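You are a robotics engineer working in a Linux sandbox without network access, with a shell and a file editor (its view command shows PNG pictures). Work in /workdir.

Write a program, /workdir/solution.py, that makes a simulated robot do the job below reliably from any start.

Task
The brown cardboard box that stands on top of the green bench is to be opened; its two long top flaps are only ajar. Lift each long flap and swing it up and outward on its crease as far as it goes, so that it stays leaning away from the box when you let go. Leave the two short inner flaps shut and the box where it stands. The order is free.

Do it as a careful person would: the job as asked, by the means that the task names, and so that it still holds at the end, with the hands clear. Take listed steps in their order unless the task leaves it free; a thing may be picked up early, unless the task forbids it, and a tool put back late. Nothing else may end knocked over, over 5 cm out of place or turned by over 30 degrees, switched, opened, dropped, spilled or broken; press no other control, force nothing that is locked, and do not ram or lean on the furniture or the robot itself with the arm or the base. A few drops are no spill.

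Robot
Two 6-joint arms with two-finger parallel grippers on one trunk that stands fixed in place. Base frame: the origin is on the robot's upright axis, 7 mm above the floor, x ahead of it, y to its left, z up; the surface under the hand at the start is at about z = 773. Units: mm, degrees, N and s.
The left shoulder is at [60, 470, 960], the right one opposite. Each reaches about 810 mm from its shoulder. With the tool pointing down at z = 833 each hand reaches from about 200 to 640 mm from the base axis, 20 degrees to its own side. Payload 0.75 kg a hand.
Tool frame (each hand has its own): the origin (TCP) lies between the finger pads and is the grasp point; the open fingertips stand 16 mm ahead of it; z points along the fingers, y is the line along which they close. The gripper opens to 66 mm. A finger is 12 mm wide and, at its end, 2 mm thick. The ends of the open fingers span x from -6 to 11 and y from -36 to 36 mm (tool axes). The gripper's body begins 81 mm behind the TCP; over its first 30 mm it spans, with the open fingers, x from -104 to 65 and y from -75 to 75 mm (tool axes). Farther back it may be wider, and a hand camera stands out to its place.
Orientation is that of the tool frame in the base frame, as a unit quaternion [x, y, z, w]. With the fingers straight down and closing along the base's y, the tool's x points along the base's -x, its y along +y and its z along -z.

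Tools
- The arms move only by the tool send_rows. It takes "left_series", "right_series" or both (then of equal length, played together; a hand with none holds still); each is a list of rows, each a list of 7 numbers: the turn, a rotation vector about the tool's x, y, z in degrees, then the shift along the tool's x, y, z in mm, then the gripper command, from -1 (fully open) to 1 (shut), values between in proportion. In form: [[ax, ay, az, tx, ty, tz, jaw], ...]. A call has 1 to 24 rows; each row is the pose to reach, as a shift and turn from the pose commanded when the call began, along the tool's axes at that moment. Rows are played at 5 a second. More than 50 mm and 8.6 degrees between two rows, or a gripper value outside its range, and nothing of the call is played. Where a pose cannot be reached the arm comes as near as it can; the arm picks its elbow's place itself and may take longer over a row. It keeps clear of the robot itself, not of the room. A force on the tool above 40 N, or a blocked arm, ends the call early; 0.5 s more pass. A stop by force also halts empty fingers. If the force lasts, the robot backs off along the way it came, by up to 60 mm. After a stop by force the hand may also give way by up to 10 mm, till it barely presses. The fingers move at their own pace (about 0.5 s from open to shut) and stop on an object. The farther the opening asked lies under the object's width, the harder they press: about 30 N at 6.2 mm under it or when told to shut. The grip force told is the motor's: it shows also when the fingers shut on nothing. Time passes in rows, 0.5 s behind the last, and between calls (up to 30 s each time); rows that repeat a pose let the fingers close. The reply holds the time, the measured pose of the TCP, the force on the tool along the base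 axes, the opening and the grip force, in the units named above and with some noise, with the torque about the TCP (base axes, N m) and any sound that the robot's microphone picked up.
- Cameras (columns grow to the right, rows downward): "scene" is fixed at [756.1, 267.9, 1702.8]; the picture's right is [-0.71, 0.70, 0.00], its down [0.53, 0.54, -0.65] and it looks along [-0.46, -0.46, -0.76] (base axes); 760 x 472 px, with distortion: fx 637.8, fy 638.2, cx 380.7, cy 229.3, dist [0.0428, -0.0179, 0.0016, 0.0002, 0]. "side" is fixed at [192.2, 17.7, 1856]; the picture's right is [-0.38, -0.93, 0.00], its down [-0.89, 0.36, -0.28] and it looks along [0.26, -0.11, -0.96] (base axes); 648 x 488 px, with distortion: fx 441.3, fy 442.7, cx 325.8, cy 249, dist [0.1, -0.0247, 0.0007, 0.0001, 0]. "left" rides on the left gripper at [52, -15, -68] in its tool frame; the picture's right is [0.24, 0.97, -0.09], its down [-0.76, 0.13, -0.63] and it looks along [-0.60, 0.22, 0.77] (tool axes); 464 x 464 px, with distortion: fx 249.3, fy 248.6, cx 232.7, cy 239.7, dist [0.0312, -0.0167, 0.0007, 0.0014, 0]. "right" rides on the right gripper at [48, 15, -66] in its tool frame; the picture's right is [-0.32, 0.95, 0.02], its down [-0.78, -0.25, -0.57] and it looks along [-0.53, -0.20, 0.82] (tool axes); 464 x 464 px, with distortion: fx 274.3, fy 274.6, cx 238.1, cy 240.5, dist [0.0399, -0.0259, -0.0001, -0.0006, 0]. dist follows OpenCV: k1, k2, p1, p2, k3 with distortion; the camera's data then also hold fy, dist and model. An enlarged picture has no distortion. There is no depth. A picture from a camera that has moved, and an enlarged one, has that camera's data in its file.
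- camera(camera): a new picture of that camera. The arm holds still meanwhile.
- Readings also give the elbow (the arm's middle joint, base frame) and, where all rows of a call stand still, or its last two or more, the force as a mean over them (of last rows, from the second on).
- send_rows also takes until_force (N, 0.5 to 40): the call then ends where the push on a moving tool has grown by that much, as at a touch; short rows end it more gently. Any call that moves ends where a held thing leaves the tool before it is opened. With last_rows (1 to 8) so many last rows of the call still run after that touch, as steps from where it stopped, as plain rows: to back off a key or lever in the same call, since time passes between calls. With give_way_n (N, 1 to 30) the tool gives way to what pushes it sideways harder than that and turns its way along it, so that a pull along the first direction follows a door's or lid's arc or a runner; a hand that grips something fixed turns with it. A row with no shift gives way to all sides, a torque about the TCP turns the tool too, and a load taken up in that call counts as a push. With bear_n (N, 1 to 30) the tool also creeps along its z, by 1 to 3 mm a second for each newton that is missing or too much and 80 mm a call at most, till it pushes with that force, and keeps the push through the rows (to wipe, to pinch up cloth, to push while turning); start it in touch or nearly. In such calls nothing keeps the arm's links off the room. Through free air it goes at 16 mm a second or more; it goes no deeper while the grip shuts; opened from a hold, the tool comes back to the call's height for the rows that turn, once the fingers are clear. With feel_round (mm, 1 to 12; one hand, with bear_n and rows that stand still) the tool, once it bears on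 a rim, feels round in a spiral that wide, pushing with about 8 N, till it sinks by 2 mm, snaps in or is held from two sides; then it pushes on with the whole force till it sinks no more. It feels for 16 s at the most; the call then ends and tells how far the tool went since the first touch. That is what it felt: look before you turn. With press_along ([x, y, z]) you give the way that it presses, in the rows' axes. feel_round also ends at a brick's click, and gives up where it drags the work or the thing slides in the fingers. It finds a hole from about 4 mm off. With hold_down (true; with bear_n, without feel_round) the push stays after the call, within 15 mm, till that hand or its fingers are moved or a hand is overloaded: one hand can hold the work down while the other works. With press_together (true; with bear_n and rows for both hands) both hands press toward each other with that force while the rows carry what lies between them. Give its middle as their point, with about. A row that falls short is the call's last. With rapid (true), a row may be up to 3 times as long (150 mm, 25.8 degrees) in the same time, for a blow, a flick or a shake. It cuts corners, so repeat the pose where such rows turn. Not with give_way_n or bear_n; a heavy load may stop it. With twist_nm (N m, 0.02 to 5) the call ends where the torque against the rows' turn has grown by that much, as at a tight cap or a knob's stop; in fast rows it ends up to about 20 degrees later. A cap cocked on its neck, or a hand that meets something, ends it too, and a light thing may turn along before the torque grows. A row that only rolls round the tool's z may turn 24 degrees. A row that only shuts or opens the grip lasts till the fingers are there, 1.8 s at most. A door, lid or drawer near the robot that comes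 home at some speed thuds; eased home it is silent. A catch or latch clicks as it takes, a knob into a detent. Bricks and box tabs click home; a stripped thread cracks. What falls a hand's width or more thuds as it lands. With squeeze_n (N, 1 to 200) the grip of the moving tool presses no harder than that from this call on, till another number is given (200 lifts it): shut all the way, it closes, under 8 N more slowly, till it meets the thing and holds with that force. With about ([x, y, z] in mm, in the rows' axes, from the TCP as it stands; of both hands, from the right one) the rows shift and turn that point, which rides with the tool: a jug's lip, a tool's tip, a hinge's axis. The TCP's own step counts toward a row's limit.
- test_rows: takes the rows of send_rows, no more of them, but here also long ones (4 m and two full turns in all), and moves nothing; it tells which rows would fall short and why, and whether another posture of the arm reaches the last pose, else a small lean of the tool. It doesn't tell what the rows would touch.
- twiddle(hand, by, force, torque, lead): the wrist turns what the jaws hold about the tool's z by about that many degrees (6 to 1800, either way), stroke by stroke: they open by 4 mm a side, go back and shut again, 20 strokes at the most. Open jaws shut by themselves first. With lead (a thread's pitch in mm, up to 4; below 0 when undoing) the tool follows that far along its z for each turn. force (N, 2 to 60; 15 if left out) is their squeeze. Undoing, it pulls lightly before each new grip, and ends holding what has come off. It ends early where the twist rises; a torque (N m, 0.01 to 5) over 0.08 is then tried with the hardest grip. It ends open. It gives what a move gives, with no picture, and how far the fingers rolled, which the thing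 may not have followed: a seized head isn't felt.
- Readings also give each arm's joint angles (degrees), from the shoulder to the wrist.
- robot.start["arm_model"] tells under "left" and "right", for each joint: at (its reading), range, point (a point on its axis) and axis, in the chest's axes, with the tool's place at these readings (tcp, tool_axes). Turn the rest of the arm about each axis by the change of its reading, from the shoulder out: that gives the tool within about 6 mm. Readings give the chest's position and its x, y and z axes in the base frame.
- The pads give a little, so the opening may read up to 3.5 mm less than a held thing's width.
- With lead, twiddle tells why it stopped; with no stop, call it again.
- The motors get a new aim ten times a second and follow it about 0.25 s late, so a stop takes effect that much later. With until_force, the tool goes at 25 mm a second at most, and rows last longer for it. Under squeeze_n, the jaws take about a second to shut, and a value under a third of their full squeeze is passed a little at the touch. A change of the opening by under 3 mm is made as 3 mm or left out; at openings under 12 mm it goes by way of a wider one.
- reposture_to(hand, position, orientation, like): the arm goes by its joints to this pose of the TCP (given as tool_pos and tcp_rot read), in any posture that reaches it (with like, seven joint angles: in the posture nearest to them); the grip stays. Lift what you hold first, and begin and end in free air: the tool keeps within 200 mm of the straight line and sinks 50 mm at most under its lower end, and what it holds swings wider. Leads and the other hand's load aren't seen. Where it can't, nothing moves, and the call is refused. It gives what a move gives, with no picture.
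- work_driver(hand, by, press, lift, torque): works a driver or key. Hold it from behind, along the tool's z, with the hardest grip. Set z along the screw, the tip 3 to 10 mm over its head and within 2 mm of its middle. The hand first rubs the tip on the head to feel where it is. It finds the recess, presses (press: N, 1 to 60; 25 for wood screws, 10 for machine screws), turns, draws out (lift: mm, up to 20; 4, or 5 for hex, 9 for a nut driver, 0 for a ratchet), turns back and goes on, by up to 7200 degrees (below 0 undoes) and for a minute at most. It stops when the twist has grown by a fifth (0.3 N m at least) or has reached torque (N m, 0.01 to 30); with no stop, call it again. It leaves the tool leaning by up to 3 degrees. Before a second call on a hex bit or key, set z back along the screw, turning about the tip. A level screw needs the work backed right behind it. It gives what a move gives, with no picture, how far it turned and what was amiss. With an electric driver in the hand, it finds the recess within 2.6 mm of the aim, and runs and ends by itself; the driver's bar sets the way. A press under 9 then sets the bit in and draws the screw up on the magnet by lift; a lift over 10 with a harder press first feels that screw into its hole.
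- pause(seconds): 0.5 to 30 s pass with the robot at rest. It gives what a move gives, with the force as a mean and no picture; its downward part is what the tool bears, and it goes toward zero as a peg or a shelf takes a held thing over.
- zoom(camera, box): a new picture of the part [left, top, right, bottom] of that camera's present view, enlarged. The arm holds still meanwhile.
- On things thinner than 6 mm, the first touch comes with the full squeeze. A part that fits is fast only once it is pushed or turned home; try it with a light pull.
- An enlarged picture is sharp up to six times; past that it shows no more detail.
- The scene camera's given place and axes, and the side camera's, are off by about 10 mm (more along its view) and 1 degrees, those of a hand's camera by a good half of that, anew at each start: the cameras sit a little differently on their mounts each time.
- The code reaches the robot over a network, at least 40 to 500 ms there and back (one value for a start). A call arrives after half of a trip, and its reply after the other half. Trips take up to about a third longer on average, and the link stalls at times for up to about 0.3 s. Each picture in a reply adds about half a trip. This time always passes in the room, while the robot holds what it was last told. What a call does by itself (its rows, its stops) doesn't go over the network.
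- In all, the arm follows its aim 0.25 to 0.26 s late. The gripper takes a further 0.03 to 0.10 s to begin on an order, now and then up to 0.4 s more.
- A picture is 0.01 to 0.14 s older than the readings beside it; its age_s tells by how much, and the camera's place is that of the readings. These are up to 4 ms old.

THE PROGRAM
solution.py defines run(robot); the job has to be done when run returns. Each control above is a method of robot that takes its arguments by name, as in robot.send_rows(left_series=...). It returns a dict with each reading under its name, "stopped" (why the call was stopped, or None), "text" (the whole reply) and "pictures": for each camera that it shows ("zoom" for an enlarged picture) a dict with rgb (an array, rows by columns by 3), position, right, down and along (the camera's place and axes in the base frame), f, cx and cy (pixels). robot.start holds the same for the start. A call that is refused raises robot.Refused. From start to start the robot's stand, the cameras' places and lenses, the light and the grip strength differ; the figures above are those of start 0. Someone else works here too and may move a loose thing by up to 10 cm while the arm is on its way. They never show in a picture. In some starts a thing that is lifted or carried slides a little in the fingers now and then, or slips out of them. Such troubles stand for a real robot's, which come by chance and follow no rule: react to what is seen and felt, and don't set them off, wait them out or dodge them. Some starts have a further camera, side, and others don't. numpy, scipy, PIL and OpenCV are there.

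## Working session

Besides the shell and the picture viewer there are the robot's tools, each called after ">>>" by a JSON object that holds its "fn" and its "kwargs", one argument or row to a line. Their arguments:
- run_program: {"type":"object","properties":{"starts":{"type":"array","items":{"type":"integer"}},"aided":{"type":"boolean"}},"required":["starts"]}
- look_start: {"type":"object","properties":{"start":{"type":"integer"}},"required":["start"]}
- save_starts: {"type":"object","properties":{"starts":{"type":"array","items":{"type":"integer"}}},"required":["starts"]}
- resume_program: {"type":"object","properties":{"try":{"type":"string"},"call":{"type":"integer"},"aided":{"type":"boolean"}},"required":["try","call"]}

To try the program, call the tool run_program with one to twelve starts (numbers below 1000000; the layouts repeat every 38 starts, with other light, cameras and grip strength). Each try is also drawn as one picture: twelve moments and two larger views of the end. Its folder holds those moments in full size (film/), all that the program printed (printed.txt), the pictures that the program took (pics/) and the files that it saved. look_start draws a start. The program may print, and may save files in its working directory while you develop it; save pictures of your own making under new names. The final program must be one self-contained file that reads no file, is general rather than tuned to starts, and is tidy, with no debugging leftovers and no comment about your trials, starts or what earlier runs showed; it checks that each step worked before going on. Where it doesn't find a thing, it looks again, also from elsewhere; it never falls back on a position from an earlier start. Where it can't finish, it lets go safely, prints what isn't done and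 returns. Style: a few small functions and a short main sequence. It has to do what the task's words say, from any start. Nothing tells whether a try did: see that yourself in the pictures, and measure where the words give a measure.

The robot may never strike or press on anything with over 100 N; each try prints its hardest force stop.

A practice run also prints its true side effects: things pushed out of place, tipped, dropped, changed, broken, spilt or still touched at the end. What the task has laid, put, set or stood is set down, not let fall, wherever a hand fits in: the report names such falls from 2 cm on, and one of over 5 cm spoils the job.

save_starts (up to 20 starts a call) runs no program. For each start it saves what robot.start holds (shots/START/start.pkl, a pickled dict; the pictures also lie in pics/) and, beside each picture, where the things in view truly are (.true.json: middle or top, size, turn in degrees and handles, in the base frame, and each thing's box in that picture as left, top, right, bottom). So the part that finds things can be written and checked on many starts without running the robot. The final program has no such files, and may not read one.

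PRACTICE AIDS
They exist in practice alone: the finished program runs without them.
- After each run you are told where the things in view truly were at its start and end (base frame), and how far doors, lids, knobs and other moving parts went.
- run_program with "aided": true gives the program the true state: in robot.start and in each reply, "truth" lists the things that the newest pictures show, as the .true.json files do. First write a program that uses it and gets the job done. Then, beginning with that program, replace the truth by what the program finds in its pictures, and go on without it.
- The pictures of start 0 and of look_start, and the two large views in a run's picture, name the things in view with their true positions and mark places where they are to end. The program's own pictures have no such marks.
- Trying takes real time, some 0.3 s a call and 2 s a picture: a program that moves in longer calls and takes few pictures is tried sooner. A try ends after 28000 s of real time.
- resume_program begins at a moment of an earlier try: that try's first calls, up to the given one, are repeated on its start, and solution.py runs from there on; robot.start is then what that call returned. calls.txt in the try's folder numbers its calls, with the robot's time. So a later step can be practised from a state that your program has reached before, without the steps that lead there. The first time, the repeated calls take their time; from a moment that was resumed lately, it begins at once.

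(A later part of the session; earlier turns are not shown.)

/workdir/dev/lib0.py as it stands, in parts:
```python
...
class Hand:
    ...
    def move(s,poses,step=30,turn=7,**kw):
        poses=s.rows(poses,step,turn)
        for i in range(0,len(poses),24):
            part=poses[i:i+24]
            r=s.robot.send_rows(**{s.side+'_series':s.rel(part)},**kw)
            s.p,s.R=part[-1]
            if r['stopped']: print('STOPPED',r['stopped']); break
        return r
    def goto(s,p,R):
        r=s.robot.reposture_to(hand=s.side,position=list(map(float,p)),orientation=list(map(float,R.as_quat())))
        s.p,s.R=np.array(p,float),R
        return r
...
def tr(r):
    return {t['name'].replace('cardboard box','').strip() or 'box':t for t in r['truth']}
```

```bash
cd /workdir; sed "s/'//g; s/\.0//g" runs/004_start4/printed.txt | cut -c1-220; ls runs/004_start4/pics
```

```text
above t 4.4 err [-2.  -0.8 -3.4] F [-22.3, -13.2, -13.2] {back flap: (-48.3, [312, -57, 939]), front flap: (-48.3, [586, -43, 939]), box: ([449, -50, 859], 93, 0)} None
in t 6.4 err [  1.9   3.4 -13.2] F [26.1, 16.5, 6.1] {back flap: (-48.3, [312, -57, 939]), front flap: (-48.3, [586, -43, 939]), box: ([449, -50, 859], 93, 0)} None
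back flap -55 t 8.4 err [ 4.8  1.3 -8.9] F [23.9, 14, 8.2] {back flap: (-42.7, [308, -57, 939]), front flap: (-48.3, [583, -43, 945]), box: ([447, -50, 863], 93, 1)} None
back flap -40 t 9.9 err [ 5.6  1.7 -9.8] F [20.9, 13.6, 4.9] {back flap: (-29.4, [312, -57, 939]), front flap: (-48.4, [586, -43, 939]), box: ([449, -50, 859], 93, 0)} None
back flap -25 t 11.4 err [ 4.8  0.2 -8.4] F [19.8, 13.5, 6.9] {back flap: (-17.5, [312, -57, 939]), front flap: (-48.4, [586, -43, 939]), box: ([449, -50, 859], 93, 0)} None
back flap -10 t 12.9 err [ 4.5  1.4 -7.4] F [18.3, 12.7, 7.7] {back flap: (-5.5, [312, -57, 939]), front flap: (-48.4, [586, -43, 939]), box: ([449, -50, 859], 93, 0)} None
back flap 5 t 14.4 err [ 4.2  1.7 -5.8] F [15.8, 12.4, 6.4] {back flap: (9.4, [312, -57, 939]), front flap: (-48.4, [586, -43, 939]), box: ([449, -50, 859], 93, 0)} None
back flap 20 t 15.9 err [ 2.4  1.3 -5.1] F [13.9, 12, 6.2] {back flap: (25.1, [312, -57, 939]), front flap: (-48.5, [586, -43, 939]), box: ([449, -50, 859], 93, 0)} None
back flap 35 t 17.3 err [ 1.3  0.8 -5. ] F [13.2, 11.9, 5.2] {back flap: (40.2, [312, -57, 939]), front flap: (-48.5, [586, -43, 939]), box: ([449, -50, 859], 93, 0)} None
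back flap 50 t 18.8 err [ 1.5  0.9 -4. ] F [11.6, 11.9, 3.9] {back flap: (54.2, [312, -57, 939]), front flap: (-48.5, [586, -43, 939]), box: ([449, -50, 859], 93, 0)} None
back flap 55 t 19.9 err [ 1.5  0.4 -3.7] F [11.8, 12, 4.9] {back flap: (58.8, [312, -57, 939]), front flap: (-48.5, [586, -43, 939]), box: ([449, -50, 859], 93, 0)} None
back flap 60 t 20.9 err [1.8 0.2 0.4] F [10, 10.3, 6.8] {back flap: (60, [309, -57, 939]), front flap: (-48.5, [583, -43, 944]), box: ([448, -50, 862], 93, 1)} None
back flap 65 t 22 err [1.3 0.7 2.2] F [8.1, 9.2, 7.3] {back flap: (60, [302, -58, 939]), front flap: (-48.6, [576, -43, 955]), box: ([444, -50, 868], 93, 4)} None
back flap 70 t 23.1 err [1.1 1.1 3.9] F [7.7, 7.8, 7.5] {back flap: (60, [296, -58, 938]), front flap: (-48.6, [569, -44, 967]), box: ([440, -50, 874], 93, 6)} None
back flap 75 t 24.1 err [0.4 0.8 5.1] F [6.5, 6.8, 7.8] {back flap: (60, [288, -58, 937]), front flap: (-48.6, [559, -44, 980]), box: ([436, -51, 880], 93, 9)} None
back flap 60 t 26.7 err [-1.7 -2.9 -3.5] F [-5.2, -4.6, -8.4] {back flap: (60, [305, -58, 939]), front flap: (-48.7, [579, -43, 951]), box: ([445, -50, 866], 93, 3)} None
back flap 45 t 28.2 err [-3.1 -2.7  1.8] F [-10.6, -10.1, -8.2] {back flap: (60, [311, -57, 939]), front flap: (-48.7, [586, -43, 939]), box: ([448, -50, 859], 93, 0)} None
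back flap 30 t 29.8 err [-3.3 -4.   1.1] F [-9, -7.8, -5.4] {back flap: (60, [311, -57, 939]), front flap: (-48.7, [586, -43, 939]), box: ([448, -50, 859], 93, 0)} None
back flap 15 t 31.2 err [-2.3 -4.4  0.4] F [-12, -10.9, -7.9] {back flap: (60, [311, -57, 939]), front flap: (-48.7, [586, -43, 939]), box: ([448, -50, 859], 93, 0)} None
up t 32.7 err [ 0.2 -2.8 -0.7] F [-12.6, -12.2, -11.8] {back flap: (60, [311, -57, 939]), front flap: (-48.7, [586, -43, 939]), box: ([448, -50, 859], 93, 0)} None
wait t 36.6 err [ 0.5 -2.7 -0.4] F [-13.2, -11.7, -13.9] {back flap: (60, [311, -57, 939]), front flap: (-48.7, [586, -43, 939]), box: ([448, -50, 859], 93, 0)} None
wait t 40.5 err [ 0.5 -2.7 -0.4] F [-13.6, -10.6, -12.5] {back flap: (60, [311, -57, 939]), front flap: (-48.7, [586, -43, 939]), box: ([448, -50, 859], 93, 0)} None
wait t 44.3 err [ 0.5 -2.7 -0.4] F [-12.7, -12.5, -12.3] {back flap: (60, [311, -57, 939]), front flap: (-48.7, [586, -43, 939]), box: ([448, -50, 859], 93, 0)} None
above t 47.1 err [-2.2  0.9  8.2] F [2.1, 3, 7] {back flap: (60, [311, -57, 939]), front flap: (-48.7, [586, -43, 939]), box: ([448, -50, 859], 93, 0)} None
in t 49.5 err [-1.4  0.7  7.1] F [2.4, 3.6, 7.5] {back flap: (60, [311, -57, 939]), front flap: (-48.7, [586, -43, 939]), box: ([448, -50, 859], 93, 0)} None
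front flap -55 t 51.5 err [-5.1  0.  -0.2] F [-15, -10.4, -5.8] {back flap: (60, [311, -57, 939]), front flap: (-45.6, [586, -43, 939]), box: ([448, -50, 859], 93, 0)} None
front flap -40 t 53 err [-4.9 -1.2 -1.4] F [-16.1, -12.1, -6.5] {back flap: (60, [311, -57, 939]), front flap: (-35.1, [586, -43, 939]), box: ([448, -50, 859], 93, 0)} None
front flap -25 t 54.5 err [-4.8  0.1 -0.7] F [-16.7, -12.9, -5.9] {back flap: (60, [311, -57, 939]), front flap: (-23.6, [586, -43, 939]), box: ([448, -50, 859], 93, 0)} None
front flap -10 t 55.9 err [-4.2  0.8 -0. ] F [-18.2, -12.5, -7] {back flap: (60, [311, -57, 939]), front flap: (-9.8, [586, -43, 939]), box: ([448, -50, 859], 93, 0)} None
front flap 5 t 57.4 err [-2.9 -0.8  0.1] F [-19.9, -12.5, -7.5] {back flap: (60, [311, -57, 939]), front flap: (5.8, [586, -43, 939]), box: ([448, -50, 859], 93, 0)} None
front flap 20 t 58.9 err [-3.2 -0.4 -1.2] F [-16.4, -9.9, -3.6] {back flap: (60, [311, -57, 939]), front flap: (20.8, [586, -43, 939]), box: ([448, -50, 859], 93, 0)} None
front flap 35 t 60.4 err [-4.2  0.3 -2.4] F [-21.8, -13.9, -4.7] {back flap: (60, [311, -57, 939]), front flap: (36, [586, -43, 939]), box: ([448, -50, 859], 93, 0)} None
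front flap 50 t 61.8 err [-4.9  1.1 -2.6] F [-23.3, -13.7, -2.7] {back flap: (60, [311, -57, 939]), front flap: (52.8, [586, -43, 939]), box: ([448, -50, 859], 93, 0)} None
front flap 55 t 62.9 err [-4.2  0.5 -2.2] F [-22.7, -13.9, -2.4] {back flap: (60, [311, -57, 939]), front flap: (58.7, [586, -43, 939]), box: ([448, -50, 859], 93, 0)} None
front flap 60 t 63.9 err [-4.   1.5  3.9] F [-12.6, -7.5, 2] {back flap: (60, [313, -58, 941]), front flap: (60, [587, -42, 939]), box: ([449, -50, 861], 93, 1)} None
front flap 65 t 65 err [-3.7  1.4  9.4] F [-20.1, -12.4, 2.4] {back flap: (60, [318, -57, 950]), front flap: (60, [592, -42, 939]), box: ([452, -50, 865], 93, 2)} None
front flap 70 t 66.1 err [-1.7  1.6 10.8] F [-20.1, -13.4, 2.5] {back flap: (60, [327, -57, 963]), front flap: (60, [600, -42, 938]), box: ([456, -50, 872], 93, 5)} None
front flap 75 t 67.2 err [-1.2  1.7 12.3] F [-17.4, -11.8, 3.5] {back flap: (60, [336, -56, 977]), front flap: (60, [608, -41, 937]), box: ([461, -49, 879], 93, 8)} None
front flap 60 t 69.7 err [  3.1   1.  -12.7] F [24.2, 14.1, 3.3] {back flap: (60, [332, -57, 971]), front flap: (60, [604, -42, 938]), box: ([458, -50, 875], 93, 7)} None
front flap 45 t 71.1 err [  2.5   1.3 -24.7] F [15.5, 10.2, -2.2] {back flap: (60, [316, -64, 939]), front flap: (60, [590, -42, 939]), box: ([453, -53, 859], 95, 0)} None
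front flap 30 t 72.7 err [  4.4   1.2 -22.8] F [25.1, 14.8, 1.5] {back flap: (60, [316, -64, 939]), front flap: (60, [590, -42, 939]), box: ([453, -53, 859], 95, 0)} None
front flap 15 t 74.1 err [  5.    0.6 -18.9] F [22.9, 14, 2.2] {back flap: (60, [316, -64, 939]), front flap: (60, [590, -42, 939]), box: ([453, -53, 859], 95, 0)} None
up t 75.5 err [  1.9  -1.6 -12.3] F [-15.5, -10, -10.7] {back flap: (60, [316, -64, 939]), front flap: (60, [590, -42, 939]), box: ([453, -53, 859], 95, 0)} None
wait t 79.4 err [  1.6  -1.4 -11.2] F [-16.8, -12.4, -12.9] {back flap: (60, [316, -64, 939]), front flap: (60, [590, -42, 939]), box: ([453, -53, 859], 95, 0)} None
wait t 83.2 err [  1.6  -1.4 -11.1] F [-17, -10.7, -13] {back flap: (60, [316, -64, 939]), front flap: (60, [590, -42, 939]), box: ([453, -53, 859], 95, 0)} None
wait t 87.1 err [  1.6  -1.4 -11.1] F [-17.1, -10.3, -10.4] {back flap: (60, [316, -64, 939]), front flap: (60, [590, -42, 939]), box: ([453, -53, 859], 95, 0)} None
000_left.json
000_left.png
000_right.json
000_right.png
000_scene.json
000_scene.png
000_side.json
000_side.png
005_scene.json
005_scene.png
022_scene.json
022_scene.png
023_right.json
023_right.png
035_scene.json
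035_scene.png
038_scene.json
038_scene.png
055_scene.json
055_scene.png
056_right.json
056_right.png
068_scene.json
068_scene.png
```

View /workdir/runs/004_start4/film.png

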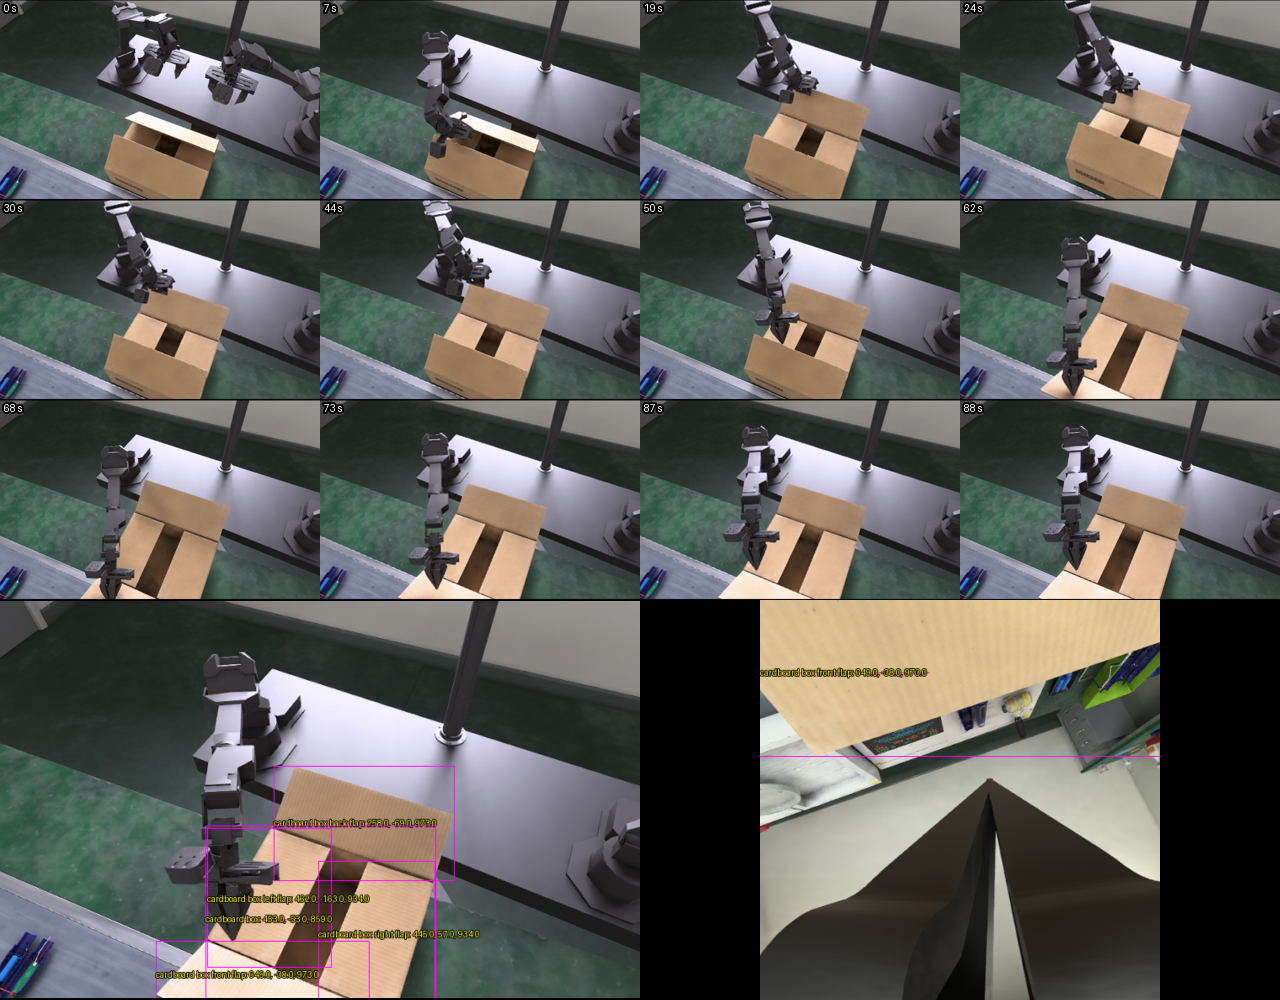

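```bash
cd /workdir; cat > dev/kin.py <<'E'
import pickle,json,glob,numpy as np
from scipy.spatial.transform import Rotation as Rot
UP=np.array([0,0,1.])
def unit(v): v=np.asarray(v,float); return v/np.linalg.norm(v)
def frame(z,yhint):
    z=unit(z); y=unit(yhint-z*(z@yhint)); return Rot.from_matrix(np.c_[np.cross(y,z),y,z])
def truth(i):
    th={}
    for f in glob.glob(f'/workdir/shots/{i}/pics/*.true.json'):
        for t in json.load(open(f))['things']: th[t['name'].replace('cardboard box','').strip() or 'box']=t
    return th
def ik(side,p,R):
    """returns wrist distance, shoulder elevation, forearm roll, wrist pitch, wrist roll"""
    S=np.array([60,470 if side=='left' else -470,960.]); M=R.as_matrix(); a=M[:,2]
    w=p-200*a-S; h=unit(w*[1,1,0]); D=np.linalg.norm(w); rho=w@h
    if D>605.7: return D,np.nan,np.nan,np.nan,np.nan
    el=np.arctan2(w[2],rho)+np.arccos((305.9**2+D*D-300**2)/(2*305.9*D))
    E=305.9*(h*np.cos(el)+UP*np.sin(el)); f=unit(w-E); y=np.cross(UP,h); dn=np.cross(y,f)
    pitch=np.degrees(np.arccos(f@a)); ax=unit(np.cross(f,a))
    roll=np.degrees(np.arctan2(np.cross(y,ax)@f,y@ax))
    wr=np.degrees(np.arctan2(np.cross(ax,M[:,1])@a,ax@M[:,1]))
    return D,np.degrees(el),roll,pitch,wr
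if __name__=='__main__':
    s=pickle.load(open('/workdir/shots/0/start.pkl','rb'))
    for side in('left','right'): print(np.round(ik(side,np.array(s[side+'_tool_pos']),Rot.from_quat(s[side+'_tcp_rot'])),1),s[side+'_joint angles'])
    for side,sg in(('left',1),('right',-1)):
        p=np.array([440,460*sg,1130.]); z=unit(np.array([460,0,900])-p)
        for yh in ([sg,0,0],[0,1,0],[sg,1,0]): print('post',side,yh,np.round(ik(side,p,frame(z,np.array(yh,float))),1))
    for name,tilt,lean in(('back flap',(20,20),0.6),('front flap',(35,50),0.7)):
      res=[]
      for i in range(38):
        T=truth(i); c=np.array(T['box']['centre']); L,W,H=T['box']['size']; piv=np.array(T[name]['pivot']); out=unit((piv-c)*[1,1,0])
        best=[]
        for side,sg in(('left',1),('right',-1)):
            al=np.cross(UP,out); al*=np.sign(al[1])*-sg
            base=piv-al*L*0.25; J=[]
            for th in (-58,-48,-20,0,30,60,68):
                t=np.radians(np.interp(th,[-50,60],tilt)); d=lambda a:out*np.sin(a)+UP*np.cos(a)
                z=unit(-d(-t)+lean*al); tip=base+(W/2-2)*d(np.radians(th))-35*d(max(np.radians(th),-t))
                J.append(ik(side,tip-16*z,frame(z,np.array([0,1.,0]))))
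                if th in(-58,68): J.append(ik(side,tip-16*z+UP*90,frame(z,np.array([0,1.,0]))))
            J=np.array(J); best.append((J[:,0].max(),side,J))
        D,side,J=min(best,key=lambda b:b[0]); res.append(J)
        if D>575: print(name,i,side,round(D),np.round(np.nanmin(J,0)),np.round(np.nanmax(J,0)))
      res=np.concatenate(res); print(name,np.round(np.nanmin(res,0)),np.round(np.nanmax(res,0)))
E
python3 dev/kin.py
```

```text
[ 5.732e+02  5.990e+01 -1.000e-01  1.128e+02 -6.010e+01] [60.1, 19.0, 0.0, 48.9, 0.1, 112.8, 60.1]
[5.294e+02 7.430e+01 1.000e-01 1.068e+02 4.950e+01] [49.4, 4.5, 0.0, 69.4, 0.2, 106.8, 49.4]
post left [1, 0, 0] [484.1  69.  -60.3 107.1 105.9]
post left [0, 1, 0] [484.1  69.  -60.3 107.1  20.3]
post left [1, 1, 0] [484.1  69.  -60.3 107.1  82.5]
post right [-1, 0, 0] [ 484.1   69.    60.3  107.1 -105.9]
post right [0, 1, 0] [484.1  69.   60.3 107.1 -20.3]
post right [-1, 1, 0] [484.1  69.   60.3 107.1 -82.5]
back flap 5 right 587 [416.  40.  36.  64.  30.] [587.  74.  40. 100.  41.]
back flap 9 left 579 [402.  45. -40.  63. -47.] [579.  79. -36.  99. -32.]
back flap 11 right 585 [445.  43.  32.  55.  35.] [585.  70.  37.  92.  53.]
back flap 30 right 582 [379.  45.  35.  74.  29.] [582.  85.  38. 107.  42.]
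back flap [325.  40. -41.  40. -56.] [587.  95.  41. 107.  53.]
front flap 4 right 583 [429.  37.  26.  27. -21.] [583.  72.  40.  44.   7.]
front flap 5 right 593 [462.  31.  20.  24. -13.] [593.  63.  31.  42.  11.]
front flap 9 left 595 [455.  32. -29.  25. -15.] [595.  66. -18.  45.   9.]
front flap 10 left 590 [431.  34. -48.  35.   7.] [590.  71. -35.  50.  29.]
front flap 11 right 588 [473.  35.  -3.  22.  13.] [588.  61.   6.  39.  35.]
front flap 16 left 599 [433.  29. -47.  33.   3.] [599.  70. -32.  52.  23.]
front flap 21 right 579 [436.  38.  21.  25. -21.] [579.  70.  36.  41.   7.]
front flap 23 right 581 [435.  37.  20.  24. -19.] [581.  70.  35.  41.   9.]
front flap 24 left 578 [453.  37. -13.  21. -33.] [578.  66.  -1.  37.  -7.]
front flap 25 right 584 [430.  36.  20.  24. -15.] [584.  71.  35.  42.  14.]
front flap 30 left 590 [474.  35.  -2.  23. -41.] [590.  62.   8.  40. -17.]
front flap 32 right 581 [433.  35.  24.  24. -21.] [581.  69.  39.  41.   7.]
front flap [375.  29. -48.   6. -83.] [599.  81.  65.  52.  52.]
```

```bash
cd /workdir; cat dev/lib0.py > solution.py; cat >> solution.py <<'E'
DATA=[]
def log(tag,h,r):
    T=tr(r); m=np.array(r[h.side+'_tool_pos'])
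    print(tag,'t',r['t'],'err',np.round(m-h.p,1),{k:v.get('now') if k!='box' else (v['centre'],v['yaw'],v['tilt']) for k,v in T.items() if k[:4] in('back','fron','box')}, [k for k in r if 'short' in k])
def snap(robot,tag,cams=('left','right','scene','side'),work=None):
    pics={};T={}
    for c in cams:
        if c not in robot.start['pictures']: continue
        r=robot.camera(camera=c); pics[c]=r['pictures'][c]; T.update(tr(r))
    r=robot.pause(seconds=0.5)
    DATA.append(dict(tag=tag,pics=pics,truth=T,work=work,read={k:v for k,v in r.items() if k not in('pictures','truth','text')}))
def post(side):
    sg=1 if side=='left' else -1
    return np.array([440,430*sg,1160.]), frame([0.03,-0.74*sg,-0.67],np.array([sg,0,0.]))
def run(robot):
    T=tr(robot.start); c=np.array(T['box']['centre']); L,W,H=T['box']['size']
    hands={s:Hand(robot,s) for s in('left','right')}
    for s,h in hands.items(): h.goto(*post(s))
    robot.pause(seconds=0.5)
    snap(robot,'ajar')
    for name in ('back flap','front flap'):
        piv=np.array(T[name]['pivot']); out=piv-c; out[2]=0; out=unit(out)
        d=lambda a:out*np.sin(np.radians(a))+UP*np.cos(np.radians(a))
        Lf=W/2-2
        cands=[]
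        for tend in (20,30,40,50,60,70):
          for side,sg in(('left',1),('right',-1)):
            al=np.cross(UP,out); al*=-np.sign(al[1])*sg
            def pose(th,al=al,tend=tend):
                t=np.interp(th,[-50,60],[20+max(0,tend-20)*0.4,tend]); z=unit(-d(-t)+0.6*al)
                tip=piv-al*L*0.27+Lf*d(th)-32*d(max(th,-t))
                return tip-16*z,frame(z,np.array([0,1.,0]))
            D=max(np.linalg.norm(p-200*R.as_matrix()[:,2]-[60,470*sg,960]) for p,R in map(pose,(-48,0,30,65)))
            cands.append((max(D,565),tend,D,side,pose))
        _,tend,D,side,pose=min(cands,key=lambda c:c[:3]); print(name,side,tend,round(D))
        h=hands[side]; o='left' if side=='right' else 'right'; h.jaw=1
        p,R=pose(-48); p=p-out*32; z=R.as_matrix()[:,2]
        r=h.move([(p-z*90+UP*60,R),(p-z*80,R)]); log('above',h,r)
        snap(robot,name+' hover',(o,'scene',side),side)
        r=h.move([(p,R)],step=12); log('in',h,r)
        r=h.move([pose(th) for th in range(-48,-9,4)],step=10); log('-12',h,r)
        r=h.move([pose(th) for th in range(-8,45,4)],step=10); log('44',h,r)
        snap(robot,name+' 44',(o,'scene'),side)
        for th in range(47,75,3):
            r=h.move([pose(th)],step=10); log(f'{name} {th}',h,r)
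            if th>=53: snap(robot,name+f' {th}',(o,),side)
            if tr(r)['box']['tilt']>=2: break
        r=h.move([(h.p+UP*30-out*15,h.R),(h.p+UP*110-out*50,h.R)],step=15); log('up',h,r)
        h.jaw=-1
        r=h.move([post(side)]); log('post',h,r)
        robot.pause(seconds=0.5)
        snap(robot,name+' done')
    pickle.dump(DATA,open('data.pkl','wb'))
E
```

```text
(no output)
```

>>> {"fn": "run_program", "kwargs": {
  "starts": [0,2,16,25],
  "aided": true
}}

```text
start 0: the program ran to its end; ended at 82 s after 73 calls; force stops 0; side effects: stock carton was pushed out of place; picture: runs/005_start0/film.png
truly, at the start (base frame, mm): cardboard box back flap middle [424.0, -56.0, 957.0], turned to -48.2 degrees (shut -90.0, open 60.0); cardboard box front flap middle [582.0, -85.0, 957.0], turned to -48.2 degrees (shut -90.0, open 60.0); cardboard box left flap middle [484.0, -171.0, 911.0], turned to -90.0 degrees (shut -90.0, open 60.0); cardboard box right flap middle [521.0, 30.0, 911.0], turned to -90.0 degrees (shut -90.0, open 60.0); cardboard box middle [503.0, -71.0, 842.0], turned 80.0 degrees
truly, at the end (base frame, mm): cardboard box back flap middle [421.0, -194.0, 947.0], turned to 60.0 degrees (shut -90.0, open 60.0); cardboard box front flap middle [668.0, -89.0, 963.0], turned to -41.2 degrees (shut -90.0, open 60.0); cardboard box left flap middle [629.0, -217.0, 911.0], turned to -90.0 degrees (shut -90.0, open 60.0)
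truly, parts that move: cardboard box back flap turns from -90 (shut) to 60 (open) degrees: -48.2 at the start, -48.2 to 60 on the way, 60 at the end; cardboard box front flap turns from -90 (shut) to 60 (open) degrees: -48.2 at the start, -66.1 to -41.2 on the way, -41.2 at the end; cardboard box left flap turns from -90 (shut) to 60 (open) degrees: -90 at the start, -90 to -90 on the way, -90 at the end; cardboard box right flap turns from -90 (shut) to 60 (open) degrees: -90 at the start, -90 to -90 on the way, -90 at the end; finished handle number eleven power button slides from 0 (shut) to 1 (open) mm: -0 at the start, -0 to -0 on the way, -0 at the end; finished handle number eleven mode button slides from 0 (shut) to 1 (open) mm: -0 at the start, -0 to -0 on the way, -0 at the end
 flap': -65.9, 'box': ([507.0, -72.0, 842.0], 81.0, 0)} []
44 t 24.1 err [  2.3  -1.3 -12.4] {'back flap': 60.0, 'front flap': -66.0, 'box': ([504.0, -71.0, 847.0], 81.0, 2)} []
back flap 47 t 26.8 err [  2.   -1.3 -10.8] {'back flap': 60.0, 'front flap': -66.0, 'box': ([503.0, -71.0, 850.0], 81.0, 4)} []
up t 29.3 err [-2.8 -0.9 -6.8] {'back flap': 60.0, 'front flap': -66.1, 'box': ([507.0, -72.0, 842.0], 81.0, 0)} []
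post t 33.0 err [ 0.6 -0.6 -7.3] {'back flap': 60.0, 'front flap': -66.1} []
front flap right 40 549
above t 40.0 err [-0.2 -1.5 -1. ] {'back flap': 60.0, 'front flap': -66.1, 'box': ([507.0, -72.0, 842.0], 81.0, 0)} []
in t 44.1 err [-3.9 -2.8 -7.5] {'back flap': 60.0, 'front flap': -66.1, 'box': ([507.0, -72.0, 842.0], 81.0, 0)} []
-12 t 47.4 err [-5.   0.9 -8.2] {'back flap': 60.0, 'front flap': -46.1, 'box': ([546.0, -91.0, 842.0], 91.0, 0)} []
44 t 50.9 err [ -4.    0.9 -10.3] {'back flap': 60.0, 'front flap': -44.1, 'box': ([589.0, -123.0, 842.0], 113.0, 0)} []
front flap 47 t 53.5 err [-3.1  0.8 -9.6] {'back flap': 60.0, 'front flap': -43.0, 'box': ([589.0, -123.0, 842.0], 113.0, 0)} []
front flap 50 t 54.4 err [-1.7  1.9 -5.7] {'back flap': 60.0, 'front flap': -41.3, 'box': ([589.0, -123.0, 842.0], 113.0, 0)} []
front flap 53 t 55.4 err [-2.6  0.4 -9.1] {'back flap': 60.0, 'front flap': -41.2, 'box': ([589.0, -123.0, 842.0], 113.0, 0)} []
front flap 56 t 57.8 err [-3.   1.4 -8. ] {'back flap': 60.0, 'front flap': -41.2, 'box': ([589.0, -123.0, 842.0], 113.0, 0)} []
front flap 59 t 60.1 err [ -4.5   1.1 -12.7] {'back flap': 60.0, 'front flap': -41.2, 'box': ([589.0, -123.0, 842.0], 113.0, 0)} []
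front flap 62 t 62.5 err [ -3.8   0.  -12.5] {'back flap': 60.0, 'front flap': -41.2, 'box': ([589.0, -123.0, 842.0], 113.0, 0)} []
front flap 65 t 64.8 err [ -3.8  -0.4 -11.4] {'back flap': 60.0, 'front flap': -41.2, 'box': ([589.0, -123.0, 842.0], 113.0, 0)} []
front flap 68 t 67.1 err [ -3.   -0.6 -10.5] {'back flap': 60.0, 'front flap': -41.2, 'box': ([589.0, -123.0, 842.0], 113.0, 0)} []
front flap 71 t 69.4 err [-2.7  0.5 -7.6] {'back flap': 60.0, 'front flap': -41.2, 'box': ([589.0, -123.0, 842.0], 113.0, 0)} []
front flap 74 t 71.8 err [-2.9  1.2 -7.4] {'back flap': 60.0, 'front flap': -41.2, 'box': ([589.0, -123.0, 842.0], 113.0, 0)} []
up t 76.0 err [  2.8  -0.6 -39. ] {'back flap': 60.0, 'front flap': -41.2, 'box': ([589.0, -123.0, 842.0], 113.0, 0)} []
post t 78.9 err [  5.7  -0.9 -14.2] {'back flap': 60.0, 'front flap': -41.2} []

start 2: the program ran to its end; ended at 98 s after 77 calls; force stops 0; side effects: none; picture: runs/005_start2/film.png
truly, at the start (base frame, mm): cardboard box back flap middle [400.0, -59.0, 956.0], turned to -48.1 degrees (shut -90.0, open 60.0); cardboard box front flap middle [541.0, 12.0, 956.0], turned to -48.1 degrees (shut -90.0, open 60.0); cardboard box right flap middle [426.0, 66.0, 910.0], turned to -90.0 degrees (shut -90.0, open 60.0); cardboard box left flap middle [515.0, -113.0, 910.0], turned to -90.0 degrees (shut -90.0, open 60.0); cardboard box middle [470.0, -24.0, 842.0], turned 117.0 degrees
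truly, at the end (base frame, mm): cardboard box back flap middle [307.0, -71.0, 945.0], turned to 60.0 degrees (shut -90.0, open 60.0); cardboard box front flap middle [643.0, 51.0, 945.0], turned to 60.0 degrees (shut -90.0, open 60.0); cardboard box left flap middle [509.0, -105.0, 910.0], turned to -90.0 degrees (shut -90.0, open 60.0); cardboard box right flap middle [441.0, 84.0, 910.0], turned to -90.0 degrees (shut -90.0, open 60.0)
truly, parts that move: cardboard box back flap turns from -90 (shut) to 60 (open) degrees: -48.1 at the start, -48.1 to 60 on the way, 60 at the end; cardboard box front flap turns from -90 (shut) to 60 (open) degrees: -48.1 at the start, -50.9 to 60 on the way, 60 at the end; cardboard box right flap turns from -90 (shut) to 60 (open) degrees: -90 at the start, -90 to -90 on the way, -90 at the end; cardboard box left flap turns from -90 (shut) to 60 (open) degrees: -90 at the start, -90 to -90 on the way, -90 at the end; finished handle number eleven power button slides from 0 (shut) to 1 (open) mm: -0 at the start, -0 to -0 on the way, -0 at the end; finished handle number eleven mode button slides from 0 (shut) to 1 (open) mm: -0 at the start, -0 to -0 on the way, -0 at the end; finished handle number eleven plus button slides from 0 (shut) to 1 (open) mm: -0 at the start, -0 to -0 on the way, -0 at the end; finished handle number eleven minus button slides from 0 (shut) to 1 (open) mm: -0 at the start, -0 to -0 on the way, -0 at the end
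'front flap': -50.7, 'box': ([470.0, -23.0, 842.0], 116.0, 0)} []
back flap 50 t 30.8 err [  1.4   1.  -15.2] {'back flap': 58.2, 'front flap': -50.7, 'box': ([470.0, -23.0, 842.0], 116.0, 0)} []
back flap 53 t 31.9 err [  0.8   0.8 -13. ] {'back flap': 60.0, 'front flap': -50.8, 'box': ([470.0, -23.0, 842.0], 116.0, 0)} []
back flap 56 t 34.7 err [  0.3   0.2 -10.8] {'back flap': 60.0, 'front flap': -50.8, 'box': ([469.0, -24.0, 845.0], 116.0, 1)} []
back flap 59 t 37.5 err [ 0.5  0.1 -8. ] {'back flap': 60.0, 'front flap': -50.8, 'box': ([468.0, -24.0, 847.0], 116.0, 2)} []
up t 41.8 err [  0.1  -3.1 -25.4] {'back flap': 60.0, 'front flap': -50.9, 'box': ([470.0, -24.0, 842.0], 116.0, 0)} []
post t 45.9 err [-1.1 -1.1 -5.2] {'back flap': 60.0, 'front flap': -50.9} []
front flap left 20 542
above t 54.1 err [-1.4  0.1 -1. ] {'back flap': 60.0, 'front flap': -50.9, 'box': ([470.0, -24.0, 842.0], 116.0, 0)} []
in t 59.1 err [-4.3  2.3 -8.9] {'back flap': 60.0, 'front flap': -50.9, 'box': ([470.0, -24.0, 842.0], 116.0, 0)} []
-12 t 62.5 err [-3.3  0.4 -8.7] {'back flap': 60.0, 'front flap': -15.4, 'box': ([475.0, -11.0, 842.0], 110.0, 0)} []
44 t 66.1 err [ -3.9   1.1 -10.1] {'back flap': 60.0, 'front flap': 37.2, 'box': ([475.0, -11.0, 842.0], 110.0, 0)} []
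front flap 47 t 69.4 err [ -4.    0.8 -10.2] {'back flap': 60.0, 'front flap': 41.1, 'box': ([475.0, -11.0, 842.0], 110.0, 0)} []
front flap 50 t 70.5 err [ -3.8   0.6 -10.3] {'back flap': 60.0, 'front flap': 45.0, 'box': ([475.0, -11.0, 842.0], 110.0, 0)} []
front flap 53 t 71.5 err [ -3.7   1.1 -10.5] {'back flap': 60.0, 'front flap': 49.0, 'box': ([475.0, -11.0, 842.0], 110.0, 0)} []
front flap 56 t 74.3 err [ -4.3   0.6 -10.6] {'back flap': 60.0, 'front flap': 52.6, 'box': ([475.0, -11.0, 842.0], 110.0, 0)} []
front flap 59 t 77.1 err [-4.5  0.2 -9.9] {'back flap': 60.0, 'front flap': 56.0, 'box': ([475.0, -11.0, 842.0], 110.0, 0)} []
front flap 62 t 79.9 err [-3.9  0.5 -9.6] {'back flap': 60.0, 'front flap': 60.0, 'box': ([475.0, -11.0, 842.0], 110.0, 0)} []
front flap 65 t 82.7 err [-3.5  0.2 -5.9] {'back flap': 60.0, 'front flap': 60.0, 'box': ([476.0, -10.0, 844.0], 110.0, 1)} []
front flap 68 t 85.6 err [-2.3  0.1 -2.6] {'back flap': 60.0, 'front flap': 60.0, 'box': ([477.0, -10.0, 846.0], 110.0, 2)} []
up t 90.0 err [  3.1  -0.4 -34. ] {'back flap': 60.0, 'front flap': 60.0, 'box': ([475.0, -10.0, 842.0], 110.0, 0)} []
post t 93.3 err [ 0.5 -1.2 -5.4] {'back flap': 60.0, 'front flap': 60.0} []

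start 16: the program ran to its end; ended at 90 s after 98 calls; force stops 0; side effects: none; picture: runs/005_start16/film.png
truly, at the start (base frame, mm): cardboard box back flap middle [377.0, 91.0, 973.0], turned to -48.4 degrees (shut -90.0, open 60.0); cardboard box front flap middle [553.0, 72.0, 973.0], turned to -48.4 degrees (shut -90.0, open 60.0); cardboard box left flap middle [453.0, -30.0, 922.0], turned to -90.0 degrees (shut -90.0, open 60.0); cardboard box right flap middle [477.0, 193.0, 922.0], turned to -90.0 degrees (shut -90.0, open 60.0); cardboard box middle [465.0, 82.0, 846.0], turned 84.0 degrees
truly, at the end (base frame, mm): cardboard box back flap middle [377.0, 91.0, 973.0], turned to -48.4 degrees (shut -90.0, open 60.0); cardboard box front flap middle [553.0, 72.0, 973.0], turned to -48.4 degrees (shut -90.0, open 60.0); cardboard box right flap middle [477.0, 193.0, 922.0], turned to -90.0 degrees (shut -90.0, open 60.0)
truly, parts that move: cardboard box back flap turns from -90 (shut) to 60 (open) degrees: -48.4 at the start, -48.4 to -48.4 on the way, -48.4 at the end; cardboard box front flap turns from -90 (shut) to 60 (open) degrees: -48.4 at the start, -48.4 to -48.4 on the way, -48.4 at the end; cardboard box left flap turns from -90 (shut) to 60 (open) degrees: -90 at the start, -90 to -90 on the way, -90 at the end; cardboard box right flap turns from -90 (shut) to 60 (open) degrees: -90 at the start, -90 to -90 on the way, -90 at the end; finished handle number eleven power button slides from 0 (shut) to 1 (open) mm: -0 at the start, -0 to -0 on the way, -0 at the end; finished handle number eleven mode button slides from 0 (shut) to 1 (open) mm: -0 at the start, -0 to -0 on the way, -0 at the end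; finished handle number eleven plus button slides from 0 (shut) to 1 (open) mm: -0 at the start, -0 to -0 on the way, -0 at the end; finished handle number eleven minus button slides from 0 (shut) to 1 (open) mm: -0 at the start, -0 to -0 on the way, -0 at the end
55.2 24.9] {'back flap': -48.4, 'front flap': -48.4, 'box': ([465.0, 82.0, 846.0], 84.0, 0)} []
back flap 71 t 37.3 err [14.1 54.7 25.9] {'back flap': -48.4, 'front flap': -48.4, 'box': ([465.0, 82.0, 846.0], 84.0, 0)} []
back flap 74 t 39.3 err [14.1 55.5 25.9] {'back flap': -48.4, 'front flap': -48.4, 'box': ([465.0, 82.0, 846.0], 84.0, 0)} []
up t 42.9 err [-7.2 55.6 31.3] {'back flap': -48.4, 'front flap': -48.4, 'box': ([465.0, 82.0, 846.0], 84.0, 0)} []
post t 46.7 err [ 9.8 38.9 44.5] {'back flap': -48.4, 'front flap': -48.4} []
front flap left 60 549
above t 52.9 err [-2.4 33.6 63.3] {'back flap': -48.4, 'front flap': -48.4, 'box': ([465.0, 82.0, 846.0], 84.0, 0)} []
in t 56.3 err [-5.9 27.4 64.7] {'back flap': -48.4, 'front flap': -48.4, 'box': ([465.0, 82.0, 846.0], 84.0, 0)} []
-12 t 59.9 err [-11.9  14.2  78.1] {'back flap': -48.4, 'front flap': -48.4, 'box': ([465.0, 82.0, 846.0], 84.0, 0)} []
44 t 63.2 err [-9.6 -2.7 92.2] {'back flap': -48.4, 'front flap': -48.4, 'box': ([465.0, 82.0, 846.0], 84.0, 0)} []
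front flap 47 t 65.4 err [-9.2 -2.5 93.1] {'back flap': -48.4, 'front flap': -48.4, 'box': ([465.0, 82.0, 846.0], 84.0, 0)} []
front flap 50 t 66.2 err [-9.4 -3.2 92.6] {'back flap': -48.4, 'front flap': -48.4, 'box': ([465.0, 82.0, 846.0], 84.0, 0)} []
front flap 53 t 66.9 err [-9.1 -3.7 95.2] {'back flap': -48.4, 'front flap': -48.4, 'box': ([465.0, 82.0, 846.0], 84.0, 0)} []
front flap 56 t 68.9 err [-8.4 -3.9 93.8] {'back flap': -48.4, 'front flap': -48.4, 'box': ([465.0, 82.0, 846.0], 84.0, 0)} []
front flap 59 t 70.9 err [-7.5 -4.2 95.1] {'back flap': -48.4, 'front flap': -48.4, 'box': ([465.0, 82.0, 846.0], 84.0, 0)} []
front flap 62 t 72.9 err [-5.8 -4.7 95.4] {'back flap': -48.4, 'front flap': -48.4, 'box': ([465.0, 82.0, 846.0], 84.0, 0)} []
front flap 65 t 74.9 err [-5.  -5.7 96.7] {'back flap': -48.4, 'front flap': -48.4, 'box': ([465.0, 82.0, 846.0], 84.0, 0)} []
front flap 68 t 76.9 err [-4.5 -6.7 96.2] {'back flap': -48.4, 'front flap': -48.4, 'box': ([465.0, 82.0, 846.0], 84.0, 0)} []
front flap 71 t 78.8 err [-5.  -7.2 98.5] {'back flap': -48.4, 'front flap': -48.4, 'box': ([465.0, 82.0, 846.0], 84.0, 0)} []
front flap 74 t 80.8 err [-3.7 -7.6 95.8] {'back flap': -48.4, 'front flap': -48.4, 'box': ([465.0, 82.0, 846.0], 84.0, 0)} []
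up t 84.4 err [-6.   5.2 68.3] {'back flap': -48.4, 'front flap': -48.4, 'box': ([465.0, 82.0, 846.0], 84.0, 0)} []
post t 87.4 err [12.2 38.3 43.3] {'back flap': -48.4, 'front flap': -48.4} []

start 25: the program ran to its end; ended at 77 s after 74 calls; force stops 0; side effects: none; picture: runs/005_start25/film.png
truly, at the start (base frame, mm): cardboard box back flap middle [347.0, -22.0, 982.0], turned to -48.5 degrees (shut -90.0, open 60.0); cardboard box front flap middle [525.0, -17.0, 982.0], turned to -48.5 degrees (shut -90.0, open 60.0); cardboard box left flap middle [439.0, -134.0, 930.0], turned to -90.0 degrees (shut -90.0, open 60.0); cardboard box right flap middle [433.0, 94.0, 930.0], turned to -90.0 degrees (shut -90.0, open 60.0); cardboard box middle [436.0, -20.0, 853.0], turned 92.0 degrees
truly, at the end (base frame, mm): cardboard box back flap middle [233.0, -25.0, 970.0], turned to 60.0 degrees (shut -90.0, open 60.0); cardboard box front flap middle [639.0, -14.0, 970.0], turned to 60.0 degrees (shut -90.0, open 60.0); cardboard box left flap middle [439.0, -134.0, 930.0], turned to -90.0 degrees (shut -90.0, open 60.0); cardboard box right flap middle [433.0, 94.0, 930.0], turned to -90.0 degrees (shut -90.0, open 60.0)
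truly, parts that move: cardboard box back flap turns from -90 (shut) to 60 (open) degrees: -48.5 at the start, -48.5 to 60 on the way, 60 at the end; cardboard box front flap turns from -90 (shut) to 60 (open) degrees: -48.5 at the start, -48.7 to 60 on the way, 60 at the end; cardboard box left flap turns from -90 (shut) to 60 (open) degrees: -90 at the start, -90 to -90 on the way, -90 at the end; cardboard box right flap turns from -90 (shut) to 60 (open) degrees: -90 at the start, -90 to -90 on the way, -90 at the end; finished handle number eleven power button slides from 0 (shut) to 1 (open) mm: -0 at the start, -0 to -0 on the way, -0 at the end; finished handle number eleven mode button slides from 0 (shut) to 1 (open) mm: -0 at the start, -0 to -0 on the way, -0 at the end; finished handle number eleven plus button slides from 0 (shut) to 1 (open) mm: -0 at the start, -0 to -0 on the way, -0 at the end; finished handle number eleven minus button slides from 0 (shut) to 1 (open) mm: -0 at the start, -0 to -0 on the way, -0 at the end
.8] {'back flap': 52.0, 'front flap': -48.6, 'box': ([436.0, -20.0, 853.0], 92.0, 0)} []
back flap 47 t 25.1 err [  2.8  -0.4 -11.7] {'back flap': 55.1, 'front flap': -48.6, 'box': ([436.0, -20.0, 853.0], 92.0, 0)} []
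back flap 50 t 25.9 err [  1.8  -0.3 -10.9] {'back flap': 58.0, 'front flap': -48.6, 'box': ([436.0, -20.0, 853.0], 92.0, 0)} []
back flap 53 t 26.7 err [ 2.4 -0.7 -9.5] {'back flap': 60.0, 'front flap': -48.6, 'box': ([436.0, -20.0, 853.0], 92.0, 0)} []
back flap 56 t 28.7 err [ 1.5 -0.5 -7.3] {'back flap': 60.0, 'front flap': -48.7, 'box': ([434.0, -20.0, 856.0], 92.0, 1)} []
back flap 59 t 30.8 err [ 1.   0.1 -6.3] {'back flap': 60.0, 'front flap': -48.7, 'box': ([432.0, -20.0, 860.0], 92.0, 3)} []
up t 34.5 err [-1.9 -0.5 -5.3] {'back flap': 60.0, 'front flap': -48.7, 'box': ([436.0, -20.0, 853.0], 92.0, 0)} []
post t 38.4 err [-1.   0.5 -5.1] {'back flap': 60.0, 'front flap': -48.7} []
front flap right 50 557
above t 44.6 err [ 0.2 -2.8 -1. ] {'back flap': 60.0, 'front flap': -48.7, 'box': ([436.0, -20.0, 853.0], 92.0, 0)} []
in t 48.2 err [-3.2 -4.3 -8.2] {'back flap': 60.0, 'front flap': -48.7, 'box': ([436.0, -20.0, 853.0], 92.0, 0)} []
-12 t 52.0 err [-3.3  1.2 -9. ] {'back flap': 60.0, 'front flap': -12.8, 'box': ([436.0, -20.0, 853.0], 92.0, 0)} []
44 t 55.4 err [ -4.6   0.9 -13.3] {'back flap': 60.0, 'front flap': 45.8, 'box': ([436.0, -20.0, 853.0], 92.0, 0)} []
front flap 47 t 57.6 err [ -4.2   0.8 -12.5] {'back flap': 60.0, 'front flap': 49.5, 'box': ([436.0, -20.0, 853.0], 92.0, 0)} []
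front flap 50 t 58.4 err [ -4.3  -0.  -12.6] {'back flap': 60.0, 'front flap': 53.1, 'box': ([436.0, -20.0, 853.0], 92.0, 0)} []
front flap 53 t 59.3 err [ -4.1   0.9 -12.2] {'back flap': 60.0, 'front flap': 56.6, 'box': ([436.0, -20.0, 853.0], 92.0, 0)} []
front flap 56 t 61.4 err [-3.3  1.2 -9.5] {'back flap': 60.0, 'front flap': 59.2, 'box': ([436.0, -20.0, 853.0], 92.0, 0)} []
front flap 59 t 63.5 err [-3.5  1.5 -7.1] {'back flap': 60.0, 'front flap': 60.0, 'box': ([437.0, -20.0, 854.0], 92.0, 1)} []
front flap 62 t 65.5 err [-3.2  1.6 -3.4] {'back flap': 60.0, 'front flap': 60.0, 'box': ([438.0, -20.0, 856.0], 92.0, 1)} []
front flap 65 t 67.6 err [-3.4  1.6 -0.3] {'back flap': 60.0, 'front flap': 60.0, 'box': ([439.0, -20.0, 859.0], 92.0, 2)} []
up t 71.2 err [  4.9   0.1 -39. ] {'back flap': 60.0, 'front flap': 60.0, 'box': ([436.0, -20.0, 853.0], 92.0, 0)} []
post t 74.4 err [  4.1   1.  -12.2] {'back flap': 60.0, 'front flap': 60.0} []
```

```bash
cd /workdir; head -6 runs/005_start0/printed.txt | cut -c1-200; echo; head -8 runs/005_start2/printed.txt| cut -c1-200; echo; head -8 runs/005_start16/printed.txt| cut -c1-200; head -12 runs/005_start16/calls.txt; python3 -c "
import pickle
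for n in (0,16):
  D=pickle.load(open(f'runs/005_start{n}/data.pkl','rb'))
  r=D[0]['read']
  for k in r:
    if 'pos' in k or 'rot' in k or 'joint' in k: print(k,r[k])
"
```

```text
back flap right 20 503
above t 13.3 err [  3.8  -1.5 -23.5] {'back flap': -48.2, 'front flap': -48.2, 'box': ([503.0, -71.0, 842.0], 80.0, 0)} []
in t 17.4 err [ 1.9 -1.8 -9.2] {'back flap': -48.2, 'front flap': -57.5, 'box': ([507.0, -72.0, 842.0], 81.0, 0)} []
-12 t 20.6 err [  2.5  -0.5 -17. ] {'back flap': -0.6, 'front flap': -65.9, 'box': ([507.0, -72.0, 842.0], 81.0, 0)} []
44 t 24.1 err [  2.3  -1.3 -12.4] {'back flap': 60.0, 'front flap': -66.0, 'box': ([504.0, -71.0, 847.0], 81.0, 2)} []
back flap 47 t 26.8 err [  2.   -1.3 -10.8] {'back flap': 60.0, 'front flap': -66.0, 'box': ([503.0, -71.0, 850.0], 81.0, 4)} []

back flap left 20 492
above t 14.7 err [ 1.   2.3 -3.2] {'back flap': -48.1, 'front flap': -48.1, 'box': ([470.0, -24.0, 842.0], 117.0, 0)} []
in t 19.6 err [-0.3  1.6 -2.5] {'back flap': -48.1, 'front flap': -49.2, 'box': ([471.0, -23.0, 842.0], 116.0, 0)} []
-12 t 23.0 err [  2.5  -0.1 -22.2] {'back flap': -6.1, 'front flap': -50.6, 'box': ([470.0, -23.0, 842.0], 116.0, 0)} []
44 t 26.6 err [  1.1   0.6 -18.4] {'back flap': 54.0, 'front flap': -50.7, 'box': ([470.0, -23.0, 842.0], 116.0, 0)} []
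back flap 47 t 29.8 err [  1.9   0.3 -15.9] {'back flap': 55.5, 'front flap': -50.7, 'box': ([470.0, -23.0, 842.0], 116.0, 0)} []
back flap 50 t 30.8 err [  1.4   1.  -15.2] {'back flap': 58.2, 'front flap': -50.7, 'box': ([470.0, -23.0, 842.0], 116.0, 0)} []
back flap 53 t 31.9 err [  0.8   0.8 -13. ] {'back flap': 60.0, 'front flap': -50.8, 'box': ([470.0, -23.0, 842.0], 116.0, 0)} []

back flap left 20 520
above t 11.7 err [-1.6 28.7 63.1] {'back flap': -48.4, 'front flap': -48.4, 'box': ([465.0, 82.0, 846.0], 84.0, 0)} []
in t 15.1 err [ 4.5 28.5 47.2] {'back flap': -48.4, 'front flap': -48.4, 'box': ([465.0, 82.0, 846.0], 84.0, 0)} []
-12 t 18.3 err [ 2.3 42.2 37.2] {'back flap': -48.4, 'front flap': -48.4, 'box': ([465.0, 82.0, 846.0], 84.0, 0)} []
44 t 21.7 err [ 8.6 54.6 28.3] {'back flap': -48.4, 'front flap': -48.4, 'box': ([465.0, 82.0, 846.0], 84.0, 0)} []
back flap 47 t 23.8 err [ 9.4 54.7 27.6] {'back flap': -48.4, 'front flap': -48.4, 'box': ([465.0, 82.0, 846.0], 84.0, 0)} []
back flap 50 t 24.6 err [10.  55.1 26.3] {'back flap': -48.4, 'front flap': -48.4, 'box': ([465.0, 82.0, 846.0], 84.0, 0)} []
back flap 53 t 25.4 err [10.  54.3 25.4] {'back flap': -48.4, 'front flap': -48.4, 'box': ([465.0, 82.0, 846.0], 84.0, 0)} []
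1 2.6 s reposture_to
2 5.4 s reposture_to
3 6.5 s pause
4 6.5 s camera
5 6.7 s camera
6 6.8 s camera
7 6.9 s camera
8 8.0 s pause
9 11.7 s send_rows
10 11.8 s camera
11 11.9 s camera
12 12.0 s camera
left_tool_pos [445.7, 432.4, 1145.9]
left_tcp_rot [0.637, 0.655, -0.291, 0.284]
left_joint angles [-16.0, 8.4, 0.0, 75.6, 47.9, 105.8, -94.8]
right_tool_pos [440.8, -430.0, 1157.8]
right_tcp_rot [-0.643, 0.651, 0.278, 0.293]
right_joint angles [-16.0, 6.7, 0.0, 75.3, 48.0, 105.8, -94.8]
chest position [0.1, -0.1, 960.0]
left_tool_pos [439.7, 429.6, 1158.9]
left_tcp_rot [0.643, 0.651, -0.278, 0.292]
left_joint angles [-15.9, 6.4, 0.0, 75.4, 48.0, 105.9, -94.7]
right_tool_pos [446.4, -431.5, 1144.9]
right_tcp_rot [-0.634, 0.657, 0.293, 0.284]
right_joint angles [-15.9, 8.5, 0.0, 75.7, 48.0, 105.7, -94.5]
chest position [0.0, -0.0, 959.9]
```

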